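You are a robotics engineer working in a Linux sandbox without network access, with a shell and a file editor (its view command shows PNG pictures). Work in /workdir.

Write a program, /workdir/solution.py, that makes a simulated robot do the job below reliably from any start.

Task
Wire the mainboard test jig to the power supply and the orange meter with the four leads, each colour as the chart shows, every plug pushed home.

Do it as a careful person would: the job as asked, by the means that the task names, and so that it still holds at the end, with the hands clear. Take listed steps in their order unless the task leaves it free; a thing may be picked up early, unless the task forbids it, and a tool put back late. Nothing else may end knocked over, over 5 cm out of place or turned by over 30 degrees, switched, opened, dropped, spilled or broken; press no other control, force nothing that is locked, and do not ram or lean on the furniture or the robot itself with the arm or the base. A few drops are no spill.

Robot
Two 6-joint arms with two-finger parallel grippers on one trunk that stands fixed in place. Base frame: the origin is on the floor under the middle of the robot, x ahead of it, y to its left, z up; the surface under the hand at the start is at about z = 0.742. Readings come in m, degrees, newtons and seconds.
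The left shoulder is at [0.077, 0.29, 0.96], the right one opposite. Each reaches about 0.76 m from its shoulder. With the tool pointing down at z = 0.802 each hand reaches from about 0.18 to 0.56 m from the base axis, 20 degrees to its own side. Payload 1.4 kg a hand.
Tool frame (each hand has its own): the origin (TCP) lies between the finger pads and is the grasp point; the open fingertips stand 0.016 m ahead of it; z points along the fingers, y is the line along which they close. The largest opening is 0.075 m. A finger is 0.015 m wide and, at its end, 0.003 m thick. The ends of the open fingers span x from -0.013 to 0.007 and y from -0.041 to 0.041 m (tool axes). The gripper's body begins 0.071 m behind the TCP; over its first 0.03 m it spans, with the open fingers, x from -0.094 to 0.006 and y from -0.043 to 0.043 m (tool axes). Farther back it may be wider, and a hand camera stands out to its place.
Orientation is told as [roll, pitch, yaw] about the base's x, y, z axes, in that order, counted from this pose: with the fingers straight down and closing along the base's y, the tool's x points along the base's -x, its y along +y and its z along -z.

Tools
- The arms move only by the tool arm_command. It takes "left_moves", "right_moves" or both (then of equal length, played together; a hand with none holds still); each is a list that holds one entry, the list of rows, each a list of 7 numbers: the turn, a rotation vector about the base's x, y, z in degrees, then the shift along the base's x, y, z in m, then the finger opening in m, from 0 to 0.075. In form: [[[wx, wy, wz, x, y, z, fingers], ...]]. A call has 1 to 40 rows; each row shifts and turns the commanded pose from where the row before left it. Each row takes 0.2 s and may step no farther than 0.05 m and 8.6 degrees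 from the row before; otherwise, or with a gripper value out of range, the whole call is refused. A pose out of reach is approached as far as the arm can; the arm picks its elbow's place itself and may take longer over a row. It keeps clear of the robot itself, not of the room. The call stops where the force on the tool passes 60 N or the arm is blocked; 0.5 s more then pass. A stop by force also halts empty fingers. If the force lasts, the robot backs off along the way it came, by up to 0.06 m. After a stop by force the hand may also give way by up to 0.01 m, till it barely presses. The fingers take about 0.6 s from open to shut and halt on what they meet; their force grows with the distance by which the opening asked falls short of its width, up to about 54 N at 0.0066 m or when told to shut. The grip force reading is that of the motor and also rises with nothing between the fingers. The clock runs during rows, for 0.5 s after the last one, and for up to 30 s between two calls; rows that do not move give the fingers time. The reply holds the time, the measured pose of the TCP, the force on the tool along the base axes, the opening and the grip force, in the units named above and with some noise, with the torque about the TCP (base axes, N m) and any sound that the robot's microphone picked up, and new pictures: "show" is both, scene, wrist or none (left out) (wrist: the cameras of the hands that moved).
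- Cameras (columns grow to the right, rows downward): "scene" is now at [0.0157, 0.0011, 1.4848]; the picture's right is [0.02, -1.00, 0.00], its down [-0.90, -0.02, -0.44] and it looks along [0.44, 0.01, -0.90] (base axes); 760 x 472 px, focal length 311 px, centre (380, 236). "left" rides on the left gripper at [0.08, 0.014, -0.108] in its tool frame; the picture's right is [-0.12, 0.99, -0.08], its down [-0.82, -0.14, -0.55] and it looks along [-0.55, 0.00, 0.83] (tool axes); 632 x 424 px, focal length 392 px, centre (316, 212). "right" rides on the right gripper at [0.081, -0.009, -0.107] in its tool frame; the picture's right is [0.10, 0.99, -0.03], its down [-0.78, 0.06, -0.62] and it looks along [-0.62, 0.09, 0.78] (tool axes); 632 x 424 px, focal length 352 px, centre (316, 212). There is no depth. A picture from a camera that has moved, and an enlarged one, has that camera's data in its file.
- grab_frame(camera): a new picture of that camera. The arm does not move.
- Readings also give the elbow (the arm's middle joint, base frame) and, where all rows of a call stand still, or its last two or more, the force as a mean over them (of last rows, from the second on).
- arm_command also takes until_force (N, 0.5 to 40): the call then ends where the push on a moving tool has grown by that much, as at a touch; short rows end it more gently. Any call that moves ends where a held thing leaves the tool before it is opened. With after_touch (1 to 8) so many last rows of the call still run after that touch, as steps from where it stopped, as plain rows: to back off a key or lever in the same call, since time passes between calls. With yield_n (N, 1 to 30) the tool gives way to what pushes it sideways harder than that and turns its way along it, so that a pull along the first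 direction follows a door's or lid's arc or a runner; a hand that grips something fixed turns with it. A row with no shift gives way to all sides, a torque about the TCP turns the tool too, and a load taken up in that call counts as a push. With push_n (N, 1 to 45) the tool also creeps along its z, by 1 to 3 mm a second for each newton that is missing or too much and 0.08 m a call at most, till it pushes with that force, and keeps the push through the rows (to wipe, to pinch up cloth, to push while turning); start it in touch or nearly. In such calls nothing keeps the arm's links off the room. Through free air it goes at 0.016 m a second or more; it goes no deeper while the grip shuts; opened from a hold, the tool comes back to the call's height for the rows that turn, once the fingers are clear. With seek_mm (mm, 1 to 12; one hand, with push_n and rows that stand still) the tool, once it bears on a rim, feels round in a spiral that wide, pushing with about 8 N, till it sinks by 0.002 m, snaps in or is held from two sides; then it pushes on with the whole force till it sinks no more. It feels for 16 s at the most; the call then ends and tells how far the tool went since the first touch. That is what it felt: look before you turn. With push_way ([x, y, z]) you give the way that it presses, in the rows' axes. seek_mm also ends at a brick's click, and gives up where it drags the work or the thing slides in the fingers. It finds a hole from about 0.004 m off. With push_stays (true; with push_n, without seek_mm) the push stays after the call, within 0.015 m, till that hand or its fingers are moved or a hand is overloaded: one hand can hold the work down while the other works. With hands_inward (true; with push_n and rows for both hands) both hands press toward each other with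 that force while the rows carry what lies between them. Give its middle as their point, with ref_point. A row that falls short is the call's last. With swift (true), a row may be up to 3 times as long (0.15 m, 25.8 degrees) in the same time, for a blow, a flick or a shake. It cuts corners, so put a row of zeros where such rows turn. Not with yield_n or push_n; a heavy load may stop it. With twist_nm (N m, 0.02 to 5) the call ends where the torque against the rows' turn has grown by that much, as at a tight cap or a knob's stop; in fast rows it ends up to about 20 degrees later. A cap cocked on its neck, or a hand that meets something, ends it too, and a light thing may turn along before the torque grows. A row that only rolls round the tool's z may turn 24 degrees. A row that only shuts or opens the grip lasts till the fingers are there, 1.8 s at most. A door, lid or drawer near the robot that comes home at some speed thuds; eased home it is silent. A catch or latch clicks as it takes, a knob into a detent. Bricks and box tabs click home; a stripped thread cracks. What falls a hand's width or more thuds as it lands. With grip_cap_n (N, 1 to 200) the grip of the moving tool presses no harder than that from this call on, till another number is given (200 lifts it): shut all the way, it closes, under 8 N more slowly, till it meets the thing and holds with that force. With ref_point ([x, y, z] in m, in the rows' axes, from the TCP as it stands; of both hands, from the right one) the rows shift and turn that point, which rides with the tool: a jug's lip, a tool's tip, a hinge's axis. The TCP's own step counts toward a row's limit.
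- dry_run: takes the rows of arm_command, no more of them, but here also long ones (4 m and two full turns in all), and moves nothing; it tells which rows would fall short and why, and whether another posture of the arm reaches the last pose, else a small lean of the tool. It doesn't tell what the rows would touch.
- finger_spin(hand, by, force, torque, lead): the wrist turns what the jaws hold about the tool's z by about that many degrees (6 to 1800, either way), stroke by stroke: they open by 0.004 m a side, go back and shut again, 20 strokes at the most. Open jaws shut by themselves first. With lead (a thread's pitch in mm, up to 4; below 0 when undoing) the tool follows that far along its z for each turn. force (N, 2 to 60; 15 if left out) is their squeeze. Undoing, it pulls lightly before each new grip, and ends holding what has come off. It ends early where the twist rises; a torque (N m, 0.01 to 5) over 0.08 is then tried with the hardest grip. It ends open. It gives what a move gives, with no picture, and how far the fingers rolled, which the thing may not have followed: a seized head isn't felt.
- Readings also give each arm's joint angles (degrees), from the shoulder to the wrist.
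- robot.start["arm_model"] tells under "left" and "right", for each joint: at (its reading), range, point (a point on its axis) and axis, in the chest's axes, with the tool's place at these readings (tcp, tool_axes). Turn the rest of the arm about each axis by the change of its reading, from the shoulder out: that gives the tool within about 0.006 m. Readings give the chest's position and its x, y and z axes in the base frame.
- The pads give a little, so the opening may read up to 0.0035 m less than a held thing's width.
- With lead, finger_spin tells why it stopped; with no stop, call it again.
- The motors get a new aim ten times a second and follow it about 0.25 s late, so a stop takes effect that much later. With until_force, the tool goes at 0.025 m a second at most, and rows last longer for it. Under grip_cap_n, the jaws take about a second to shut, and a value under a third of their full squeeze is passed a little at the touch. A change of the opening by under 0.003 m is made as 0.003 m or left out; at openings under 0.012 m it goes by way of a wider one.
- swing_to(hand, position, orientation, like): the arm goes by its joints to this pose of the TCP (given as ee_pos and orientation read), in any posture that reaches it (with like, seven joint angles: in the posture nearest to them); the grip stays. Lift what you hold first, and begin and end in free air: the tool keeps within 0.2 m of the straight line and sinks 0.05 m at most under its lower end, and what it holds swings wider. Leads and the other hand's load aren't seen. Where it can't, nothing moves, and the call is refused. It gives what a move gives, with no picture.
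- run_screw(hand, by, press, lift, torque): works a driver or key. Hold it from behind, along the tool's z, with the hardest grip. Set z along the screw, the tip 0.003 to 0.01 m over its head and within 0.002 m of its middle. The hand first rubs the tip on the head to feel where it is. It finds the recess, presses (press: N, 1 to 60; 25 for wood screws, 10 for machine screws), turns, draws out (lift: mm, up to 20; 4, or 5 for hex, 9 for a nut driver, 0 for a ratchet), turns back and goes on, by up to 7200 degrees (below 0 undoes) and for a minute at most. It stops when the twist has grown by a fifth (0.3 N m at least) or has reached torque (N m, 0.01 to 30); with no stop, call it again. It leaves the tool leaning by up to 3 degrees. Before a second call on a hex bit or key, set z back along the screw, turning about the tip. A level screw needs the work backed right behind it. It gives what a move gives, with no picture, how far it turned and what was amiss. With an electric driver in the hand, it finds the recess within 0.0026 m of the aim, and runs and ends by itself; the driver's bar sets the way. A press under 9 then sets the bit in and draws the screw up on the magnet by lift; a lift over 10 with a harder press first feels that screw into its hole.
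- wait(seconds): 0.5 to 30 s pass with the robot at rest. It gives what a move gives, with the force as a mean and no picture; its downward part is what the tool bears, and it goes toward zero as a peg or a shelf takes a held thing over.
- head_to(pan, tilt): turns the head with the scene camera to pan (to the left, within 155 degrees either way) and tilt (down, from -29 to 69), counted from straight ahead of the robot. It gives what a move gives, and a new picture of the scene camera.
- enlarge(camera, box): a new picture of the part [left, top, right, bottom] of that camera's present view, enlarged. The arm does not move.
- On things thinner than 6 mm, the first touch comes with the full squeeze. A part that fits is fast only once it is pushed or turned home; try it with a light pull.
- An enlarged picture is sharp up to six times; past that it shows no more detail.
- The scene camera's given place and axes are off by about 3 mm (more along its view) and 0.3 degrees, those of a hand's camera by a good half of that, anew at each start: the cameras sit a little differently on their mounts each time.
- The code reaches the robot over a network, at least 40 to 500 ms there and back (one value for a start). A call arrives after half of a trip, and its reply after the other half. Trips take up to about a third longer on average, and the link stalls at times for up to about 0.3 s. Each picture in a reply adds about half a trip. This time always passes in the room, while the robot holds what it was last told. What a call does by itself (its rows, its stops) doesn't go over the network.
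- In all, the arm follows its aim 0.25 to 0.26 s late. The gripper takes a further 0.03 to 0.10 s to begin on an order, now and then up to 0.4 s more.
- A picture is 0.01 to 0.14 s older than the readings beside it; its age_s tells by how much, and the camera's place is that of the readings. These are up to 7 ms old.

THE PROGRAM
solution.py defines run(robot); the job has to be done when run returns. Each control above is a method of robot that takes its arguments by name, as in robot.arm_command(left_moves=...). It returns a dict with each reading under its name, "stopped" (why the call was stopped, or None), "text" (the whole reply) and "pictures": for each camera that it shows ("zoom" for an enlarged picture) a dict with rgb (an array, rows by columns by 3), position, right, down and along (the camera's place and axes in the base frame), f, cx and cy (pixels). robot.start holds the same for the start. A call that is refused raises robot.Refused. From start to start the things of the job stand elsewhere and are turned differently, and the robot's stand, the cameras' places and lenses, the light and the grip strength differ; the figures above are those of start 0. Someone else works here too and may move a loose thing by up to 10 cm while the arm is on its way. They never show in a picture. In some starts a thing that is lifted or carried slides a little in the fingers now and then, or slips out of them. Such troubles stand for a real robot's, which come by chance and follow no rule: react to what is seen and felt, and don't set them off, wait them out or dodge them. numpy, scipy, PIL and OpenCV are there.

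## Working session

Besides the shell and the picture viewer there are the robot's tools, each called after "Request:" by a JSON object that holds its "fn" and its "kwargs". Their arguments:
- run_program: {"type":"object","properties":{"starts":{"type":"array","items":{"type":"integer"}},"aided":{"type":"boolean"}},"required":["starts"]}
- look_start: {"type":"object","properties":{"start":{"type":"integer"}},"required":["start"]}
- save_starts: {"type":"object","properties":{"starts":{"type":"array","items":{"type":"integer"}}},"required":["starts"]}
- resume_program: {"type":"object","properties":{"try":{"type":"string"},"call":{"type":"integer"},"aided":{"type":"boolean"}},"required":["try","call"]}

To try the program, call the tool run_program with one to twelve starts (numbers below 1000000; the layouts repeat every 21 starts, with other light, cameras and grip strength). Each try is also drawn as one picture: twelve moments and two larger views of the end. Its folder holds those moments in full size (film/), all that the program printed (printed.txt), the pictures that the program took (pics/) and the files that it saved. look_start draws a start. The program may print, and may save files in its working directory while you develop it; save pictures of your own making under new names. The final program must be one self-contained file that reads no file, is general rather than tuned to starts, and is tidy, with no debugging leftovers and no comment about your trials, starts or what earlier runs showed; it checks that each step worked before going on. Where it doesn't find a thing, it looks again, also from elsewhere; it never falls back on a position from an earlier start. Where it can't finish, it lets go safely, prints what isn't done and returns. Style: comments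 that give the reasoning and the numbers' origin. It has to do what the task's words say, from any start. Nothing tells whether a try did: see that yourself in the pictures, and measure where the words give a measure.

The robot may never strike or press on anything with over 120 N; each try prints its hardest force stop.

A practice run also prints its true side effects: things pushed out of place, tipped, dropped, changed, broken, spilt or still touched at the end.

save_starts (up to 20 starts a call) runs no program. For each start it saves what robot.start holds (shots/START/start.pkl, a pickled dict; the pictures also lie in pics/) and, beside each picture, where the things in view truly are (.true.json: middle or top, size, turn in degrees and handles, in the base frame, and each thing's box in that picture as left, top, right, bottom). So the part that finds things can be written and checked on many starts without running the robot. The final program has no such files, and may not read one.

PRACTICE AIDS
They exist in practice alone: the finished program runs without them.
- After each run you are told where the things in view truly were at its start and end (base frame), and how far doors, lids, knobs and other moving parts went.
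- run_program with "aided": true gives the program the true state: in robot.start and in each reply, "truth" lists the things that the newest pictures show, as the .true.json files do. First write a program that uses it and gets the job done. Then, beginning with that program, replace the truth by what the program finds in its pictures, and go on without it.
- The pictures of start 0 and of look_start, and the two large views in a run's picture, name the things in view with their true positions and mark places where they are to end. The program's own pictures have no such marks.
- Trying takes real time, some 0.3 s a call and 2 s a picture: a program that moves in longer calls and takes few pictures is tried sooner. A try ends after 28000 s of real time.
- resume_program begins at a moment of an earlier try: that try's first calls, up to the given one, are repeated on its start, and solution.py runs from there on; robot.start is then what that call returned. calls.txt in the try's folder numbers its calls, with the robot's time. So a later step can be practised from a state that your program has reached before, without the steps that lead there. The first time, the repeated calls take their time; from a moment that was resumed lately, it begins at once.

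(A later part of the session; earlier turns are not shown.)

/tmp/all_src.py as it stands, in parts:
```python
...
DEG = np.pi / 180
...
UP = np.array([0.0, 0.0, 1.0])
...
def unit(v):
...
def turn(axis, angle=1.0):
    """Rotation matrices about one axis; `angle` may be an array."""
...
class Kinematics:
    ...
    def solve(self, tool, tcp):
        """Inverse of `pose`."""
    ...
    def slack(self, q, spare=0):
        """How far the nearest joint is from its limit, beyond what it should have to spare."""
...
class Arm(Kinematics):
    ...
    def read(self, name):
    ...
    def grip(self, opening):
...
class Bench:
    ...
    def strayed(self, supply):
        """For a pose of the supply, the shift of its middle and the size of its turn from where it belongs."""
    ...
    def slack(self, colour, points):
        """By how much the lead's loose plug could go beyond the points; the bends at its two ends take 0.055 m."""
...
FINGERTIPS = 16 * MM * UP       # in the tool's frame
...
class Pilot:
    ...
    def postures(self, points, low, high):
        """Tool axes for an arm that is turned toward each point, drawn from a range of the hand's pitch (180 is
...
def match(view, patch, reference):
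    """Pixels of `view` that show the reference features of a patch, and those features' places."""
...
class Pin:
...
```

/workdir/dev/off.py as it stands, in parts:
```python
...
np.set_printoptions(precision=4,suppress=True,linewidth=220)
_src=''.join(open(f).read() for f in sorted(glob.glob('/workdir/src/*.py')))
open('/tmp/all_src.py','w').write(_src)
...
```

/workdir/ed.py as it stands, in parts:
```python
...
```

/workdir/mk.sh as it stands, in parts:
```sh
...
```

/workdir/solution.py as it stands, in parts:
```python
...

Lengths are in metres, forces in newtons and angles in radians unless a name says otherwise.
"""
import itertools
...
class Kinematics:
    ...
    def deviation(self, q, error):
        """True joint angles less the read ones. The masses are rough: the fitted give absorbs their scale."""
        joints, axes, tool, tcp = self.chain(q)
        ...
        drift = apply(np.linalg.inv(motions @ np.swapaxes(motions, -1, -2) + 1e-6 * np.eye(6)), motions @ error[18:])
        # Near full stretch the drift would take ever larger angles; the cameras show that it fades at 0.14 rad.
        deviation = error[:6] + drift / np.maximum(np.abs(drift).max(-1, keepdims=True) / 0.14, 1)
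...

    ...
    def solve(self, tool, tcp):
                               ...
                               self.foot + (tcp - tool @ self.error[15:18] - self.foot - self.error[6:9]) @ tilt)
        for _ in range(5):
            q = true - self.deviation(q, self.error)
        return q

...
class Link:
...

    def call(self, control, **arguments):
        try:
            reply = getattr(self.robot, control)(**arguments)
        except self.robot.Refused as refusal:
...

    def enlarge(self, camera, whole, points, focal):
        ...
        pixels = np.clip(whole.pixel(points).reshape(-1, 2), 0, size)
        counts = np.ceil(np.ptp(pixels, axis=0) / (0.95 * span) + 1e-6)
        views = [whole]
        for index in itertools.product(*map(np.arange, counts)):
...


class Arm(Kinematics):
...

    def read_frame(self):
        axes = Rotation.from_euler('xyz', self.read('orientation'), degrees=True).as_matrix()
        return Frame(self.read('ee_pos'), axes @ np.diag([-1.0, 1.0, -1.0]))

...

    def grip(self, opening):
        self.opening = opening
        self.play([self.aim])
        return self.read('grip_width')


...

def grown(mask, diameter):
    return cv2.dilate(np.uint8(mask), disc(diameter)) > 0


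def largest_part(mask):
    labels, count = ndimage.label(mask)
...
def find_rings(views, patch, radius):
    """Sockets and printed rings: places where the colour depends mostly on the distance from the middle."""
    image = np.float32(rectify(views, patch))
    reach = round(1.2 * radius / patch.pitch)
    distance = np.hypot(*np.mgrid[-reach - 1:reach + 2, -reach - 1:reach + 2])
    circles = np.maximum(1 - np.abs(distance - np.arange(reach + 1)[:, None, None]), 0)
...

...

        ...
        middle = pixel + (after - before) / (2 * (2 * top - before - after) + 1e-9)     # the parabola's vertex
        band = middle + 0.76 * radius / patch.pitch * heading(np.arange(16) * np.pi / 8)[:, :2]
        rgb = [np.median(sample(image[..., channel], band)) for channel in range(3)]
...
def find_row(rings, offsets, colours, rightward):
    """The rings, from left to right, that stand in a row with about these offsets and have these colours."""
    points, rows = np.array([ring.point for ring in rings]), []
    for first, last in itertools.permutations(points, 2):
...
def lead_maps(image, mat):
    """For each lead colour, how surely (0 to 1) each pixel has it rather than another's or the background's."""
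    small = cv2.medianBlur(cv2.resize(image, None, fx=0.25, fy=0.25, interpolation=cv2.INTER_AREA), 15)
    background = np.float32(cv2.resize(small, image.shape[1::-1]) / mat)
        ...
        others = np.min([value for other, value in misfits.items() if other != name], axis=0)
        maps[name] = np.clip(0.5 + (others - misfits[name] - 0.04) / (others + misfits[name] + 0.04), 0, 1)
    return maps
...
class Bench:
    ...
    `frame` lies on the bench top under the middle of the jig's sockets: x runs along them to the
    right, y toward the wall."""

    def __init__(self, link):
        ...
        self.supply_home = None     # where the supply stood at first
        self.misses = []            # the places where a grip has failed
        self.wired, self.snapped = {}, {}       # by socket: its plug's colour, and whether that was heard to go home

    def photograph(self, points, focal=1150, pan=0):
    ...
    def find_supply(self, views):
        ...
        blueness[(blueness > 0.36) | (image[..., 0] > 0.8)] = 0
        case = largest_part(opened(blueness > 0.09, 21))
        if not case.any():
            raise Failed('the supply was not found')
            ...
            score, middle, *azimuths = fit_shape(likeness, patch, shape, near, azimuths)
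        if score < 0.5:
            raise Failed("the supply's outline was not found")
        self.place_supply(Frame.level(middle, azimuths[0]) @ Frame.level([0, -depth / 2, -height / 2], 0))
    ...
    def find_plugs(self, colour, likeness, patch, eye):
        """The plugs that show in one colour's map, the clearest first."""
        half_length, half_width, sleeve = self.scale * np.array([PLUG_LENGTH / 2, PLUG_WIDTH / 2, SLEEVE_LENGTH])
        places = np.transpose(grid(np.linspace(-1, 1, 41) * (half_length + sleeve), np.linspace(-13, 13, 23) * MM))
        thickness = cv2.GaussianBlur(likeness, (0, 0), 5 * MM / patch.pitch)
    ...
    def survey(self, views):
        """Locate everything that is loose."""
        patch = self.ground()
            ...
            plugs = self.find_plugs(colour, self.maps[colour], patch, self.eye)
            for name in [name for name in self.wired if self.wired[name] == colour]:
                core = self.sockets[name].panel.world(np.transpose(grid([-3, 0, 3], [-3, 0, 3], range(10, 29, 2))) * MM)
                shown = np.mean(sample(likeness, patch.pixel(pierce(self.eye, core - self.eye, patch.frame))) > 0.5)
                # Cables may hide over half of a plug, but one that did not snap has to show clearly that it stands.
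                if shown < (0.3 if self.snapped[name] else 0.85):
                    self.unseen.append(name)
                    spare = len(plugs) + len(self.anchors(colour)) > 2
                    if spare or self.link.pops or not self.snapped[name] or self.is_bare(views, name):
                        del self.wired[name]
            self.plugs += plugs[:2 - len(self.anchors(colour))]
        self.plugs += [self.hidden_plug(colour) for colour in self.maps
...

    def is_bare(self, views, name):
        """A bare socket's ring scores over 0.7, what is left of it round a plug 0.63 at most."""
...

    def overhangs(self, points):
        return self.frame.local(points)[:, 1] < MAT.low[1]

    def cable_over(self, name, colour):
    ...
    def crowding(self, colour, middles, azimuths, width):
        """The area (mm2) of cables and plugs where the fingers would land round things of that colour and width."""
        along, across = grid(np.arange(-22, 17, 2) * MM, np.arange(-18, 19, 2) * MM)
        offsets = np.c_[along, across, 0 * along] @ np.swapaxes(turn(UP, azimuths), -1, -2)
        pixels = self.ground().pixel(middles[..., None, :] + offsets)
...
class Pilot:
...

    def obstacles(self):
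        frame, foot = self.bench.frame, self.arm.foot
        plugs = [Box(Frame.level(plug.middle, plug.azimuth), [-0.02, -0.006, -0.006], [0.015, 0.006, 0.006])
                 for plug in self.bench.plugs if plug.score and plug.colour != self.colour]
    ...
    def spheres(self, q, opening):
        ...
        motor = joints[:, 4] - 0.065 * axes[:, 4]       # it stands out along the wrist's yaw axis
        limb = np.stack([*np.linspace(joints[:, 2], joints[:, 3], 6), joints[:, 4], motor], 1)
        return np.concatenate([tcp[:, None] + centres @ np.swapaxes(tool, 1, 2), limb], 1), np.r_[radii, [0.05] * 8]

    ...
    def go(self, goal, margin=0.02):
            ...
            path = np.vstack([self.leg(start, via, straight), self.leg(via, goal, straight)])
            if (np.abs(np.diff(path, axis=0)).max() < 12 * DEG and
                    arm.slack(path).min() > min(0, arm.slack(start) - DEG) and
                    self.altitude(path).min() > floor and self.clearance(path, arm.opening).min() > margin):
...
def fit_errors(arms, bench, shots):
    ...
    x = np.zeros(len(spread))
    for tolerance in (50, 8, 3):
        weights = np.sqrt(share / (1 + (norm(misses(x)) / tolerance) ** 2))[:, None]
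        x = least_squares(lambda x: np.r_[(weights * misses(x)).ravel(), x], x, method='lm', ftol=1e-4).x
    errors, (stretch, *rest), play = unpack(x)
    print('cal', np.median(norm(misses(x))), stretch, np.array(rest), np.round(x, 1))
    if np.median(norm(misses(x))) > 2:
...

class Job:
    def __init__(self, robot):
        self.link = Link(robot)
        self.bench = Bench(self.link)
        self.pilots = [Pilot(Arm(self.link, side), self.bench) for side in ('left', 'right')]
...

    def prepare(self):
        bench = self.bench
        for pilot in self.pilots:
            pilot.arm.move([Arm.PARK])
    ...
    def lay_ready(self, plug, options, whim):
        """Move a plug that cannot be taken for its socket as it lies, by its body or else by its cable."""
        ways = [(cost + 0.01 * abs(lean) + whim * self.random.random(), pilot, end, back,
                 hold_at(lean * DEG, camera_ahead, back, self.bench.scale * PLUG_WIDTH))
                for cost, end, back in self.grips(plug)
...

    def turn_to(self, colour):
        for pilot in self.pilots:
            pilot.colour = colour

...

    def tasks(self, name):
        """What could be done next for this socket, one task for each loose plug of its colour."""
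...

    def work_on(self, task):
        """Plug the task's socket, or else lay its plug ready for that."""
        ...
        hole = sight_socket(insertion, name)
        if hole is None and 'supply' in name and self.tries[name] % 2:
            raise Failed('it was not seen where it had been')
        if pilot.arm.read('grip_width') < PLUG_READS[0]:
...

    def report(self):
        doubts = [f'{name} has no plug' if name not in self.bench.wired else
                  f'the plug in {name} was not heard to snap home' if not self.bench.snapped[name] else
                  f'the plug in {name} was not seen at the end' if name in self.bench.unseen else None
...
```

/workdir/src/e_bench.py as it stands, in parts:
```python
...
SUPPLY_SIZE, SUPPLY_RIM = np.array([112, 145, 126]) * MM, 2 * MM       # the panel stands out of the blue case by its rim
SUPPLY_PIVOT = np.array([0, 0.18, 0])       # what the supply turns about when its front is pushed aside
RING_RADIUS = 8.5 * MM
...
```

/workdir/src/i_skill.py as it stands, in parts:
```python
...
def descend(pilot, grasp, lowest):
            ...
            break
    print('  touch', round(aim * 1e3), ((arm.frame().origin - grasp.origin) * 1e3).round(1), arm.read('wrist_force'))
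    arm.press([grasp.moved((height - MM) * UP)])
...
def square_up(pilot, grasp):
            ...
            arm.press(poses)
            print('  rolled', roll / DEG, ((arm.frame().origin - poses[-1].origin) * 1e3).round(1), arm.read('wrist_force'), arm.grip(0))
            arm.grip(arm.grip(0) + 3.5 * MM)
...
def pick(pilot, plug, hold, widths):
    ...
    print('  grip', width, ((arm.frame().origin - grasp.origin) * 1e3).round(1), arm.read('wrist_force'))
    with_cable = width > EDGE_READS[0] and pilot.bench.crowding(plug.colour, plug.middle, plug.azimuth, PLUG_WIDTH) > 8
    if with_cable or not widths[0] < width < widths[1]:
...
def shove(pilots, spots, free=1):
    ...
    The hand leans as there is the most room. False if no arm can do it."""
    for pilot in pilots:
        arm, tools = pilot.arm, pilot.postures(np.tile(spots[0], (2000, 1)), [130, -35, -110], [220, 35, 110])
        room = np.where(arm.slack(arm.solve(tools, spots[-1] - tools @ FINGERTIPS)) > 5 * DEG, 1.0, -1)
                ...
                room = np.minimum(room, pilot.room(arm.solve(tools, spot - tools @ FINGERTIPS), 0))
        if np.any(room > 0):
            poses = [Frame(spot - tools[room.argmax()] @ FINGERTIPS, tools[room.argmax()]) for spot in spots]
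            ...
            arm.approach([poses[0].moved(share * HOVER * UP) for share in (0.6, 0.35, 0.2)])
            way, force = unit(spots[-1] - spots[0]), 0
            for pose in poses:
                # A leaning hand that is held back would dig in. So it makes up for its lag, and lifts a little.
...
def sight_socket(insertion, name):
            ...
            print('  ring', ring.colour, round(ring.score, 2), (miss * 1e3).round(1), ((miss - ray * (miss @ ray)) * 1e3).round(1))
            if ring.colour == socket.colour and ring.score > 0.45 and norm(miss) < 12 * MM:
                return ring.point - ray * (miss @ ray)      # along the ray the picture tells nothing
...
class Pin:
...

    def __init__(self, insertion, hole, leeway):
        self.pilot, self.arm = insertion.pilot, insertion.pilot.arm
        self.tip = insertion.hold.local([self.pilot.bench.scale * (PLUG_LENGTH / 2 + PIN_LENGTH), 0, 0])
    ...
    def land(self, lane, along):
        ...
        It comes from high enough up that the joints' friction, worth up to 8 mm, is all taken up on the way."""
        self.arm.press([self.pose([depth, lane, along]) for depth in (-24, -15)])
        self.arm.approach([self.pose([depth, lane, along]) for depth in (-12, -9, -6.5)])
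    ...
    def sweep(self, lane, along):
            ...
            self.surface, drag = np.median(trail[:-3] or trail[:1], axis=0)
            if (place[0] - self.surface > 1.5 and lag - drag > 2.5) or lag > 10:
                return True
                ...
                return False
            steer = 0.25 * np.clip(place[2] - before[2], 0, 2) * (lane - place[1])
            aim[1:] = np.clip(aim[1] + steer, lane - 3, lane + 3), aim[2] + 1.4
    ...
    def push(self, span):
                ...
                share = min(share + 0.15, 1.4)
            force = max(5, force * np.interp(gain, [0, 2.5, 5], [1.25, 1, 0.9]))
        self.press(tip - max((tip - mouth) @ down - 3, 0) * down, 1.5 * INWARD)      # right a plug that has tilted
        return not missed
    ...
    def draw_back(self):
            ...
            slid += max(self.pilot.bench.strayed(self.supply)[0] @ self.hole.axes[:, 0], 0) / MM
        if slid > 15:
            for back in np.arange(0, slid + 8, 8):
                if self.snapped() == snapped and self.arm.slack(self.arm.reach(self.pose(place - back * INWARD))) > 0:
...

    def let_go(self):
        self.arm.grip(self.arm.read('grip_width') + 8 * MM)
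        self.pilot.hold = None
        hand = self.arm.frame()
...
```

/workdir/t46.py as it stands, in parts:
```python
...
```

```bash
cd /workdir; grep -v task runs/069_start134/printed.txt | cut -c1-150 | head -30; python3 - <<'E'
exec(open('/workdir/dev/off.py').read())
b=load_job(glob.glob('/workdir/runs/069_start134/s*.pkl')[0]).bench; print(b.strayed(b.supply)[0],b.strayed(b.supply)[1]/DEG)
E
```

```text
RESUME (1.099999999999909, '/workdir/runs/066_start134/s5.pkl', 410)
turning supply 14.0
    shove 0.7 0 [-0.7  0.4 -0.2] [-0.7, -1.4, 1.8]
    shove 1.5 0.0 [-1.4  0.6 -1.2] [-0.8, -0.1, 0.7]
    shove 1.2 0.0 [-1.8 -0.2 -1.6] [0.8, 2.4, -2.0]
    shove 0.9 0.0 [-1.7 -0.5 -1.4] [0.6, 4.2, -1.1]
    shove 0.5 0.0 [-1.5 -0.7 -1.8] [0.8, 2.6, -1.9]
    shove 1.5 0.0 [-2.2 -0.1 -1.2] [1.2, 3.7, -2.0]
    shove 4.6 0.0 [-4.6  1.9 -2. ] [-1.6, 6.1, -0.1]
    shove 7.9 0.8 [-7.3  3.8 -2.7] [-3.6, 8.1, 0.7]
    shove 10.8 2.6 [-10.    5.2  -3.7] [-8.7, 9.2, 4.3]
    shove 13.3 5.2 [-12.4   6.4  -3.6] [-8.2, 15.7, 4.6]
    shove 13.1 8.6 [-13.7   4.8  -3.1] [-8.7, 14.2, 2.8]
    shove 6.0 11.9 [-12.4  -4.1   4.5] [-15.5, 10.0, 0.0]
    shove 4.5 12.0 [-12.7  -6.8   8.2] [-18.9, 12.2, 2.5]
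    shove 4.2 12.0 [-12.9  -7.2  10.3] [-19.0, 14.8, 3.1]
    shove 4.1 12.0 [-12.9  -7.5  11.9] [-20.5, 14.0, 4.2]
    shove 4.2 12.0 [-13.2  -7.7  13.3] [-19.9, 14.8, 6.6]
    shove 3.5 12.0 [-13.2  -8.7  14.3] [-23.6, 12.2, 6.0]
    shove 2.6 12.0 [-12.9  -9.6  15.5] [-20.4, 14.5, 5.8]
    shove 3.0 12.0 [-13.1  -9.2  16.2] [-21.6, 18.4, 7.4]
    shove 2.7 12.0 [-13.2  -9.8  17.1] [-20.9, 14.6, 8.1]
KEPT s6 at call 447 t 0 cpu 9
Not done: supply - has no plug; supply + has no plug; meter COM has no plug; meter V has no plug.
                                                                                                                                                      
[ 0.0247 -0.0268  0.    ] 9.465830808577687
```

```bash
cd /workdir && cat > e71.py <<'E'
import sys; sys.path.insert(0,'/workdir')
from ed import *
between('i_skill','''    for pilot in pilots:
        arm, tools = pilot.arm, pilot.postures(np.tile''','''        if np.any(room > 0):''','''    way = unit(spots[-1] - spots[0])
    checks = [(spot, np.eye(3)) for spot in [spots[0] + HOVER * UP, *spots[:free]]]
    checks.append((spots[0], turn(np.cross(UP, way), 10 * DEG)))        # as it tilts when its tips are held back
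    for pilot in pilots:
        arm, tools = pilot.arm, pilot.postures(np.tile(spots[0], (2000, 1)), [130, -35, -110], [220, 35, 110])
        room = np.where(arm.slack(arm.solve(tools, spots[-1] - tools @ FINGERTIPS)) > 5 * DEG, 1.0, -1)
        for spot, tilt in checks:
            tools, room = tools[room > 0], room[room > 0]
            if len(tools):
                room = np.minimum(room, pilot.room(arm.solve(tilt @ tools, spot - tilt @ tools @ FINGERTIPS), 0))
''')
sub('i_skill','''            way, force = unit(spots[-1] - spots[0]), 0
''','''            force = 0
            print('  shove', arm.side, room.max(), poses[0].axes.T @ way, poses[0].axes[2])
''')
E
python3 e71.py; bash mk.sh d7
```

```text
(no output)
```

Request:
{"fn": "resume_program", "kwargs": {"try": "066_start134", "call": 410}}

```text
start 134: the program ran to its end; ended at 769 s after 37 calls; force stops 0; side effects: none; picture: runs/070_start134/film.png
truly, at the start (base frame, m): red patch lead middle [0.316, 0.126, 0.753]; red banana plug middle [0.253, 0.343, 0.755], turned -8.0 degrees; red banana plug middle [0.403, -0.088, 0.755], turned 37.0 degrees; yellow patch lead middle [0.399, 0.034, 0.753]; yellow banana plug middle [0.251, 0.214, 0.755], turned 32.0 degrees; yellow banana plug middle [0.486, -0.173, 0.755], turned 4.0 degrees; black patch lead middle [0.323, 0.134, 0.753]; black banana plug middle [0.187, 0.307, 0.755], turned 6.0 degrees; black banana plug middle [0.525, 0.018, 0.755], turned 70.0 degrees; blue patch lead middle [0.355, -0.118, 0.751]; blue banana plug middle [0.236, 0.081, 0.755], turned 37.0 degrees; blue banana plug middle [0.516, -0.248, 0.755], turned 92.0 degrees; small power supply middle [0.314, 0.451, 0.812], turned -43.0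 degrees
truly, at the end (base frame, m): red patch lead middle [0.311, 0.181, 0.798]; red banana plug middle [0.217, 0.272, 0.755], turned -149.0 degrees; red banana plug middle [0.387, 0.269, 0.786], turned -12.0 degrees; yellow patch lead middle [0.488, 0.045, 0.787]; yellow banana plug middle [0.531, -0.158, 0.755], turned 74.0 degrees; yellow banana plug middle [0.49, 0.094, 0.785], turned -55.0 degrees; black patch lead middle [0.3, 0.174, 0.803]; black banana plug middle [0.29, 0.257, 0.755], turned -70.0 degrees; black banana plug middle [0.416, 0.218, 0.785], turned -12.0 degrees; blue patch lead middle [0.503, 0.01, 0.784]; blue banana plug middle [0.46, 0.144, 0.786], turned 128.0 degrees; blue banana plug middle [0.436, -0.191, 0.755], turned -15.0 degrees
```

```bash
cd /workdir; grep -v task runs/070_start134/printed.txt | cut -c1-150 | head -30; python3 - <<'E'
exec(open('/workdir/dev/off.py').read())
b=load_job(glob.glob('/workdir/runs/070_start134/s*.pkl')[0]).bench; print(b.strayed(b.supply)[0],b.strayed(b.supply)[1]/DEG)
E
```

```text
RESUME (1.099999999999909, '/workdir/runs/066_start134/s5.pkl', 410)
turning supply 14.0
  shove left 0.014082486073413263 [ 0.8243 -0.0962  0.5579] [ 0.5453  0.3994 -0.737 ]
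    shove 0.7 0 [-0.6  0.3  0.4] [-0.7, -2.0, 1.9]
    shove 0.8 0.0 [-1.8 -0.7 -0.7] [-0.3, 1.7, -0.6]
    shove 0.9 0.0 [-2.3 -1.1 -0.9] [0.9, 2.5, -1.9]
    shove 1.0 0.0 [-2.6 -1.3 -1.1] [0.8, 3.2, -1.6]
    shove 1.1 0.0 [-2.5 -1.  -1.2] [0.5, 2.8, -1.4]
    shove 3.9 0.0 [-3.9  1.6 -2.8] [-2.1, 5.4, -1.4]
    shove 7.1 0.6 [-6.2  3.8 -6.1] [-4.0, 5.9, -2.4]
    shove 10.2 2.1 [-8.9  5.5 -8.1] [-6.8, 8.3, -1.7]
    shove 10.5 4.6 [-11.4   3.3  -8.4] [-9.6, 11.8, -2.0]
    shove 10.2 7.1 [-13.1   1.1  -7.1] [-10.9, 10.8, -1.6]
    shove 6.5 9.6 [-12.6  -3.7  -2.6] [-11.3, 9.4, -0.9]
    shove 3.7 10.9 [-12.6  -7.7   1.8] [-11.2, 10.1, -1.2]
    shove 1.8 11.4 [-12.1  -9.9   3.6] [-10.8, 9.0, -2.5]
    shove 0.6 11.4 [-12.3 -11.9   5.2] [-11.9, 8.8, -1.9]
    shove 1.1 11.0 [-13.5 -12.3   5.8] [-10.8, 8.0, -1.5]
    shove 2.1 10.7 [-14.8 -12.3   5.9] [-10.6, 7.8, 0.5]
    shove 1.5 10.7 [-15.3 -13.7   7.1] [-10.1, 8.3, -0.8]
    shove 1.3 10.6 [-15.6 -14.2   7.7] [-11.6, 7.4, -0.2]
    shove 2.1 10.4 [-16.5 -14.1   7.6] [-10.1, 8.4, -0.9]
    shove 2.4 10.4 [-17.  -14.2   8.1] [-11.8, 9.0, 1.8]
KEPT s6 at call 447 t 0 cpu 10
Not done: supply - has no plug; supply + has no plug; meter COM has no plug; meter V has no plug.
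                                                                                                                                                      
[ 0.0134 -0.0209  0.    ] 22.0553389859822
```

```bash
cd /workdir && cat > e72.py <<'E'
import sys,re,glob; sys.path.insert(0,'/workdir')
from ed import *
sub('e_bench','np.array([0, 0.18, 0])','np.array([0, 0.13, 0])')
sub('i_skill',''', arm.read('wrist_force'), arm.grip(0))''',''', arm.read('wrist_force'))''')
for f in sorted(glob.glob('src/*.py')):
    L=open(f).read().split('\n')
    L=[l+'  #D' if re.match(r'\s*print\((?!f)',l) and not l.endswith('#D') else l for l in L]
    open(f,'w').write('\n'.join(L))
E
python3 e72.py; cat > mkfinal.sh <<'E'
cd /workdir; cat src/*.py | grep -v '#D$' > ${1:-solution.py}; python3 -m pyflakes ${1:-solution.py}; python3 -c "import ast;ast.parse(open('${1:-solution.py}').read())"; awk 'length>120{print FILENAME": "FNR": "$0}' ${1:-solution.py}
E
bash mkfinal.sh final.py; grep -n "print(" final.py; wc final.py; python3 - <<'E'
import ast,re,collections
s=open('/workdir/final.py').read(); t=ast.parse(s)
names=collections.Counter(re.findall(r'[A-Za-z_]\w*',re.sub(r'#.*|""".*?"""','',s)))
for n in ast.walk(t):
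    if isinstance(n,(ast.FunctionDef,ast.ClassDef)) and names[n.name]<2: print('unused def',n.name)
    if isinstance(n,ast.FunctionDef):
        st={x.id for x in ast.walk(n) if isinstance(x,ast.Name) and isinstance(x.ctx,ast.Store)}|{a.arg for a in n.args.args}; ld={x.id for x in ast.walk(n) if isinstance(x,ast.Name) and isinstance(x.ctx,ast.Load)}
        if st-ld-{'_','self'}: print(n.name,st-ld)
        if not ast.get_docstring(n) and len(n.body)>2: print('nodoc',n.name)
ld={x.attr for x in ast.walk(t) if isinstance(x,ast.Attribute) and isinstance(x.ctx,ast.Load)}
print({x.attr for x in ast.walk(t) if isinstance(x,ast.Attribute) and isinstance(x.ctx,ast.Store)}-ld)
print([k for k,v in names.items() if k.isupper() and v<2])
E
```

```text
final.py: 401:         """The joints are springs: this far they must be aimed beyond q to press with `force` at the tool's point `at`."""
final.py: 587: SUPPLY_SIZE, SUPPLY_RIM = np.array([112, 145, 126]) * MM, 2 * MM       # the panel stands out of the blue case by its rim
final.py: 673:         """Fit the outline of the supply's blue case. `supply` lies under the middle of its front panel, y into the case."""
final.py: 843:         covered = np.any([sample(self.maps[other], pixels) > 0.7 for other in self.maps if other != plug.colour], axis=0)
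final.py: 850:         """The place and heading of another lead's cable that a plug of this colour would pinch in the socket, or None."""
final.py: 982:         """Joint angles on which the tool turns as the joints would turn it, while the TCP may be made to go straight."""
final.py: 1018:         """Go up, over and down: a cable that is met from above gives way, but one met from the side is dragged along."""
final.py: 1421:     Its tip's place is counted in mm from the hole as seen: inward, across the fingers, and the way the fingers point."""
final.py: 1822:                 cost = (covered > 0) + 4 * covered + min(crowding / 30, 3) + 0.5 * self.tries[name] + self.failures[name]
1107:                    print(f'Leaving out a viewpoint: {trouble}.')
1386:        print(f'The supply cannot be held down: {trouble}.')
1524:                print(f'Easing off: {trouble}.')
1612:            print(f'Leaving the plug as it is: {trouble}.')
1641:                print(f'Looking again: {trouble}.')
1891:                print(f'Clearing away: {trouble}.')
1912:            print(f'{name}: {trouble}.')
1924:        print(f"Not done: {'; '.join(filter(None, doubts))}." if any(doubts) else 'All eight plugs are home.')
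1934:        print(f'Giving up: {trouble}.')
  1935  13481 106901 final.py
unused def grown
fit_errors {'rest', '_'}
unused def run
nodoc run
unused def __matmul__
nodoc __init__
nodoc __init__
nodoc __init__
nodoc call
nodoc __init__
nodoc grip
nodoc __init__
nodoc __init__
nodoc obstacles
nodoc misses
nodoc __init__
nodoc let_go
nodoc __init__
nodoc prepare
nodoc report
nodoc shape
nodoc shape
set()
['INTER_LINEAR', 'MORPH_ELLIPSE', 'MORPH_OPEN', 'COLOR_RGB2HSV', 'INTER_AREA', 'EARTH', 'TEST', 'RANSAC', 'N']
python3.13: No module named pyflakes
```

```bash
cd /workdir && cat > e73.py <<'E'
import sys,re,glob; sys.path.insert(0,'/workdir')
from ed import *
sub('a_geom','''Lengths are in metres, forces in newtons and angles in radians unless a name says otherwise.
''','''The scene camera finds the sockets, the supply and the leads, and reads the colours off the chart. The arms err by
far more than a socket's hole is wide, so each is first calibrated against the scene camera with its own camera.
Then the robot takes one step at a time and surveys the bench after each. A step picks up a plug, feels for the hole
with its pin and pushes until it is heard to snap, or else it makes ready for that: it lays the plug another way,
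wipes a cable off the socket or turns the supply a little.

Lengths are in metres, forces in newtons and angles in radians unless it says otherwise. Where there is a choice,
many candidates are drawn and the one of the lowest cost is taken. The weights in such costs are set so that a
drawback that is just worth avoiding counts about 1.
''')
sub('b_kin','''        """True joint angles less the read ones. The masses are rough: the fitted give absorbs their scale."""''',
'''        """True joint angles less the read ones. The masses (kg) are rough: the fitted give absorbs their scale."""''')
sub('b_kin','''        # Near full stretch the drift would take ever larger angles; the cameras show that it fades at 0.14 rad.''',
'''        # Near full stretch the drift would take ever larger angles, but no joint is off by more than 0.14 rad.''')
sub('b_kin','''        for _ in range(5):
''','''        for _ in range(5):      # the deviation changes slowly with the angles, so this settles fast
''')
sub('c_arm','''"""The joints are springs: this far they must be aimed beyond q to press with `force` at the tool's point `at`."""''',
'''"""The joints are springs: aimed this far beyond q, they press with `force` at the tool's point `at`."""''')
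sub('c_arm','''    def call(self, control, **arguments):
''','''    def call(self, control, **arguments):
        """Use one of the robot's controls; a refusal becomes a failed step."""
''')
sub('c_arm','''        counts = np.ceil(np.ptp(pixels, axis=0) / (0.95 * span) + 1e-6)
''','''        counts = np.ceil(np.ptp(pixels, axis=0) / (0.95 * span) + 1e-6)     # the views overlap by 5 %
''')
sub('c_arm','''    def grip(self, opening):
''','''    def grip(self, opening):
        """Move only the fingers; returns the opening that they have come to."""
''')
sub('c_arm','''    def read_frame(self):
''','''    def read_frame(self):
        """The tool's frame as the motors read it; its orientation is counted from the fingers pointing down."""
''')
sub('d_see','''def grown(mask, diameter):
    return cv2.dilate(np.uint8(mask), disc(diameter)) > 0


''','')
sub('d_see','''    """Sockets and printed rings: places where the colour depends mostly on the distance from the middle."""
''','''    """Sockets and printed rings: places where the colour depends mostly on the distance from the middle.

    A ring's score is the share of the colour's variance that this distance explains."""
''')
sub('d_see','''        band = middle + 0.76 *''','''        # The coloured collar takes up the outer half of the radius.
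        band = middle + 0.76 *''')
sub('d_see','''    """The rings, from left to right, that stand in a row with about these offsets and have these colours."""
''','''    """The rings, from left to right, that stand in a row with these offsets and have these colours.

    The row's length may be off by 12 %, twice what the sizes of things vary by."""
''')
sub('d_see','''    small = cv2.medianBlur(''','''    # A median over 60 px, four plugs' widths, leaves out the leads. The ranges of brightness allow for shadows.
    small = cv2.medianBlur(''')
sub('d_see','''        maps[name] = np.clip(0.5''','''        # 0.04 stands for the cameras' grain.
        maps[name] = np.clip(0.5''')
sub('e_bench','''SUPPLY_SIZE, SUPPLY_RIM = np.array([112, 145, 126]) * MM, 2 * MM       # the panel stands out of the blue case by its rim''',
'''SUPPLY_SIZE = np.array([112, 145, 126]) * MM
SUPPLY_RIM = 2 * MM                         # by this much its panel stands out of the blue case''')
sub('e_bench','''        """Fit the outline of the supply's blue case. `supply` lies under the middle of its front panel, y into the case."""''',
'''        """Fit the outline of the supply's blue case, first blurred and over a wide range, then sharp."""''')
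sub('e_bench','''    right, y toward the wall."""''','''    right, y toward the wall. `supply` lies under the middle of the supply's front panel, y into the case."""''')
sub('e_bench','''        case = largest_part(opened(blueness > 0.09, 21))
''','''        case = largest_part(opened(blueness > 0.09, 21))        # 21 mm is wider than any plug
''')
sub('e_bench','''        if score < 0.5:
''','''        if score < 0.5:         # a perfect outline scores 1
''')
sub('e_bench','''        """The plugs that show in one colour's map, the clearest first."""''','''        """The plugs that show in one colour's map, the clearest first.

        A plug in full view scores about 0.9, a cable that is doubled or crossed about 0.5."""''')
sub('e_bench','''        covered = np.any([sample(self.maps[other], pixels) > 0.7 for other in self.maps if other != plug.colour], axis=0)
        return course[:1 + np.argmax(np.r_[covered, True])]''','''        others = np.max([sample(self.maps[other], pixels) for other in self.maps if other != plug.colour], axis=0)
        return course[:1 + np.argmax(np.r_[others > 0.7, True])]''')
sub('e_bench','''    def overhangs(self, points):
''','''    def overhangs(self, points):
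        """Which points lie beyond the mat's front edge, a finger's width from the bench's own."""
''')
sub('e_bench','''"""The place and heading of another lead's cable that a plug of this colour would pinch in the socket, or None."""''',
'''"""The place and heading of any other lead's cable that a plug of this colour would pinch in the socket."""''')
sub('e_bench','''        along, across = grid(np.arange(-22, 17, 2) * MM, np.arange(-18, 19, 2) * MM)
''','''        along, across = grid(np.arange(-22, 17, 2) * MM, np.arange(-18, 19, 2) * MM)       # what open fingertips span
''')
# the survey in two parts
between('e_bench','''            for name in [name for name in self.wired if self.wired[name] == colour]:
                core =''','''            self.plugs += plugs[:2''','''            for name in [name for name in self.wired if self.wired[name] == colour]:
                if not self.shows_plug(name, likeness):
                    self.unseen.append(name)
                    # One that has snapped home counts as out only if something else says so too.
                    spare = len(plugs) + len(self.anchors(colour)) > 2
                    if spare or self.link.pops or not self.snapped[name] or self.is_bare(views, name):
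                        del self.wired[name]
''')
sub('e_bench','''        """Locate everything that is loose."""''','''        """Locate everything that is loose, and check that the plugs that were put in are still there."""''')
sub('e_bench','''    def is_bare(self''','''    def shows_plug(self, name, likeness):
        """Whether the lead's colour is seen where the core of its plug would stand in this socket."""
        patch = self.ground()
        core = self.sockets[name].panel.world(np.transpose(grid([-3, 0, 3], [-3, 0, 3], range(10, 29, 2))) * MM)
        shown = np.mean(sample(likeness, patch.pixel(pierce(self.eye, core - self.eye, patch.frame))) > 0.5)
        # Cables may hide over half of a plug, but one that did not snap has to show clearly that it stands.
        return shown >= (0.3 if self.snapped[name] else 0.85)

    def is_bare(self''')
sub('e_bench','''        self.misses = []            # the places where a grip has failed
''','''        self.misses = []            # the places where a grip has failed
        self.unseen = []            # the sockets whose plugs the latest survey did not show
''')
sub('f_plan','''    def obstacles(self):
''','''    def obstacles(self):
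        """Boxes round what the arm must not touch. The room's are measured in pictures and go with the bench."""
''')
sub('f_plan','''"""Joint angles on which the tool turns as the joints would turn it, while the TCP may be made to go straight."""''',
'''"""A path on which the tool turns as the joints would turn it, while the TCP may be made to go straight."""''')
sub('f_plan','''"""Go up, over and down: a cable that is met from above gives way, but one met from the side is dragged along."""''',
'''"""Go up, over and down: a cable met from above gives way, but one met from the side is dragged along."""''')
sub('f_plan','''            if (np.abs(np.diff(path, axis=0)).max() < 12 * DEG and
''','''            if (np.abs(np.diff(path, axis=0)).max() < 12 * DEG and      # a longer step means that a joint flips
''')
sub('f_plan','''        limb = np.stack([*np.linspace(joints[:, 2], joints[:, 3], 6), joints[:, 4], motor], 1)
''','''        limb = np.stack([*np.linspace(joints[:, 2], joints[:, 3], 6), joints[:, 4], motor], 1)      # 0.1 m thick
''')
sub('g_calib','''    errors, (stretch, *rest), play = unpack(x)
''','''    errors, (stretch, *_), _ = unpack(x)
''')
sub('g_calib','''stretch, np.array(rest), np.round(x, 1))''','''stretch)''')
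sub('g_calib','''    for tolerance in (50, 8, 3):
''','''    for tolerance in (50, 8, 3):        # px; as the fit closes in, false matches lose their weight
''')
sub('i_skill','''    Its tip's place is counted in mm from the hole as seen: inward, across the fingers, and the way the fingers point."""''',
'''    Its tip's place is counted in mm from the hole as seen: inward, across the fingers, and the way that they point.
    The hole may lie about 5 mm from where it was seen, so the pin is set down 10 mm short of it and slid across."""''')
sub('i_skill','''    def let_go(self):
''','''    def let_go(self):
        """Open the fingers by 4 mm a side, and draw them straight back as far as there is room."""
''')
sub('i_skill','''        self.arm.press([self.pose([depth, lane, along]) for depth in (-24, -15)])''','''        self.arm.press([self.pose([depth, lane, along]) for depth in (self.CLEAR, -15)])''')
sub('i_skill','''    def __init__(self, insertion, hole, leeway):
''','''    CLEAR = -24     # the depth from which the pin comes, and to which it backs off

    def __init__(self, insertion, hole, leeway):
''')
s=open('src/i_skill.py').read(); s=s.replace('[-24, ','[self.CLEAR, '); open('src/i_skill.py','w').write(s)
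sub('i_skill','''            if (place[0] - self.surface > 1.5 and lag''','''            # In the hole, the tip has sunk by more than the readings scatter, and it stays behind its aim.
            if (place[0] - self.surface > 1.5 and lag''')
sub('i_skill','''            steer = 0.25 *''','''            # A step is shorter than the reach of the hole. Steering has no effect unless the tip is moving.
            steer = 0.25 *''')
sub('i_skill','''            force = max(5, force * np.interp(gain, [0, 2.5, 5], [1.25, 1, 0.9]))
''','''            force = max(5, force * np.interp(gain, [0, 2.5, 5], [1.25, 1, 0.9]))        # no harder while it moves
''')
sub('i_skill','''        if slid > 15:
''','''        if slid > 15:       # less may be only the arm's bending, and does no harm
''')
sub('i_skill','''            if ring.colour == socket.colour and ring.score''','''            # The next socket is over twice that far away, and a cable across the ring takes up to half of its score.
            if ring.colour == socket.colour and ring.score''')
sub('i_skill','''    with_cable = width >''','''    # A cable that is caught beside the plug reads like a grip on its edges.
    with_cable = width >''')
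# the job
sub('j_job','''class Job:
''','''class Job:
    """Chooses and takes the steps."""

''')
sub('j_job','''    def prepare(self):
''','''    def prepare(self):
        """Find the devices, read the chart and calibrate. That corrects the bench's height, so all is located anew."""
''')
sub('j_job','''    def report(self):
''','''    def report(self):
        """Print what is not done."""
''')
between('j_job','''    def tasks(self, name):''','''    def work_on(self''','''    def lifts(self, plug, trail):
        """The places over which a loose lead is held: first over where it comes free last, then along its trail."""
        free = self.bench.uncovered(plug)
        covered = len(free) < len(self.bench.course(plug))
        # Cables that lie on this one ride up on its far plug by a hand's length before they slide off,
        # and that should be well away from the bench's edge.
        x, y, _ = self.bench.frame.local(free[-1])
        return [self.bench.frame.world([x, np.clip(y, -0.14, -0.1), LEAD_LENGTH + 0.07 + 0.18 * covered]), *trail]

    def reluctance(self, name, plug):
        """How much speaks for leaving this plug and socket till later."""
        bench, course = self.bench, self.bench.course(plug)
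        covered = 1 - len(bench.uncovered(plug)) / len(course)
        cost = (covered > 0) + 4 * covered + 0.5 * self.tries[name] + self.failures[name]
        # Of two sockets, the one goes first that the other's lead will arch over.
        cost += {'jig GND': 1, 'jig REF': 1, 'meter V': 3}.get(name, 0)
        # A lead that hangs over the bench's edge is taken up early, by the end that is nearer to that.
        cost -= np.mean(np.cumsum(bench.overhangs(course)) > 0)
        # A plug in front of the supply goes before another one is plugged in above it.
        return cost - 3 * ('supply' in name and norm(plug.middle - bench.supply.origin) < 0.08)

    def tasks(self, name):
        """What could be done next for this socket with each loose plug of its colour."""
        bench, colour, options = self.bench, self.wiring[name], self.options(name)
        trail = [] if bench.anchors(colour) else self.trail(name)
        for plug in bench.plugs:
            if plug.colour != colour or not options:
                continue
            lifts = trail and self.lifts(plug, trail)
            crowding = bench.crowding(colour, plug.middle, plug.azimuth, PLUG_WIDTH)
            cost = self.reluctance(name, plug) + min(crowding / 30, 3)      # 30 mm2 are a centimetre of cable
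            print('   task', name, bench.frame.local(plug.middle)[:2].round(2), round(plug.azimuth / DEG), 'crowd', crowding, round(cost, 1))  #D
            # An arm that has to stretch beyond 0.5 m cannot hold a lead up as high as it should.
            extras = np.array([option.cost + sum(10 * max(norm((spot - option.pilot.arm.foot)[:2]) - 0.5, 0)
                                                 for spot in lifts) for option in options])
            good = [option._replace(cost=extra) for option, extra in zip(options, extras - extras.min()) if extra < 2]
            # Where it has failed twice running, the plug had better lie somewhere else.
            yield Task(cost + (-1 if self.failures[name] % 3 == 2 else 2), name, plug, lifts, good, None)
            for option in good:
                if (plug.score and crowding <= 20 + 10 * self.tries[name] and
                        can_take(option.pilot, option.hold, plug.middle, [plug.azimuth])[0]):
                    # After a failure chance has a say, so that the same thing is not tried over and over.
                    extra = self.random.uniform(0, 2) if self.failures[name] else option.cost
                    yield Task(cost + (option.cost + extra) / 2, name, plug, lifts, good, option)

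''')
sub('j_job','''        """Move a plug that cannot be taken for its socket as it lies, by its body or else by its cable."""''',
'''        """Move a plug that cannot be taken for its socket as it lies, by its body or else by its cable.

        `whim` is how much chance may add to the cost of each way of doing that."""''')
sub('j_job','''        if hole is None and 'supply' in name and self.tries[name] % 2:
''','''        # Only the supply can have been moved. Once a new survey has confirmed its place, the pin may feel for it.
        if hole is None and 'supply' in name and self.tries[name] % 2:
''')
sub('j_job','''    def turn_to(self, colour):
''','''    def turn_to(self, colour):
        """Tell the pilots which lead is being worked on."""
''')
E
python3 e73.py; bash mkfinal.sh final.py 2>&1 | grep -v pyflakes; sed -i 's/python3 -m pyflakes [^;]*; //' mkfinal.sh; python3 t46.py | head -5; bash mk.sh d6; grep -n "^RESUME\|^STEPS" solution.py
```

```text
   task jig REF [ 0.36 -0.24] 335 crowd 0 1.0
3.0227703984819736 False [('left', np.float64(0.0)), ('right', np.float64(0.3)), ('left', np.float64(0.9))]
  stage right 3.04 0 [ 0.36  -0.241  0.365 -0.125] 335 -45
  stage right 3.23 0 [ 0.36  -0.241  0.372 -0.13 ] 335 -45
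  stage right 2.93 0 [ 0.36  -0.241  0.359 -0.105] 335 -45
2040:RESUME=None
2041:STEPS=40
```

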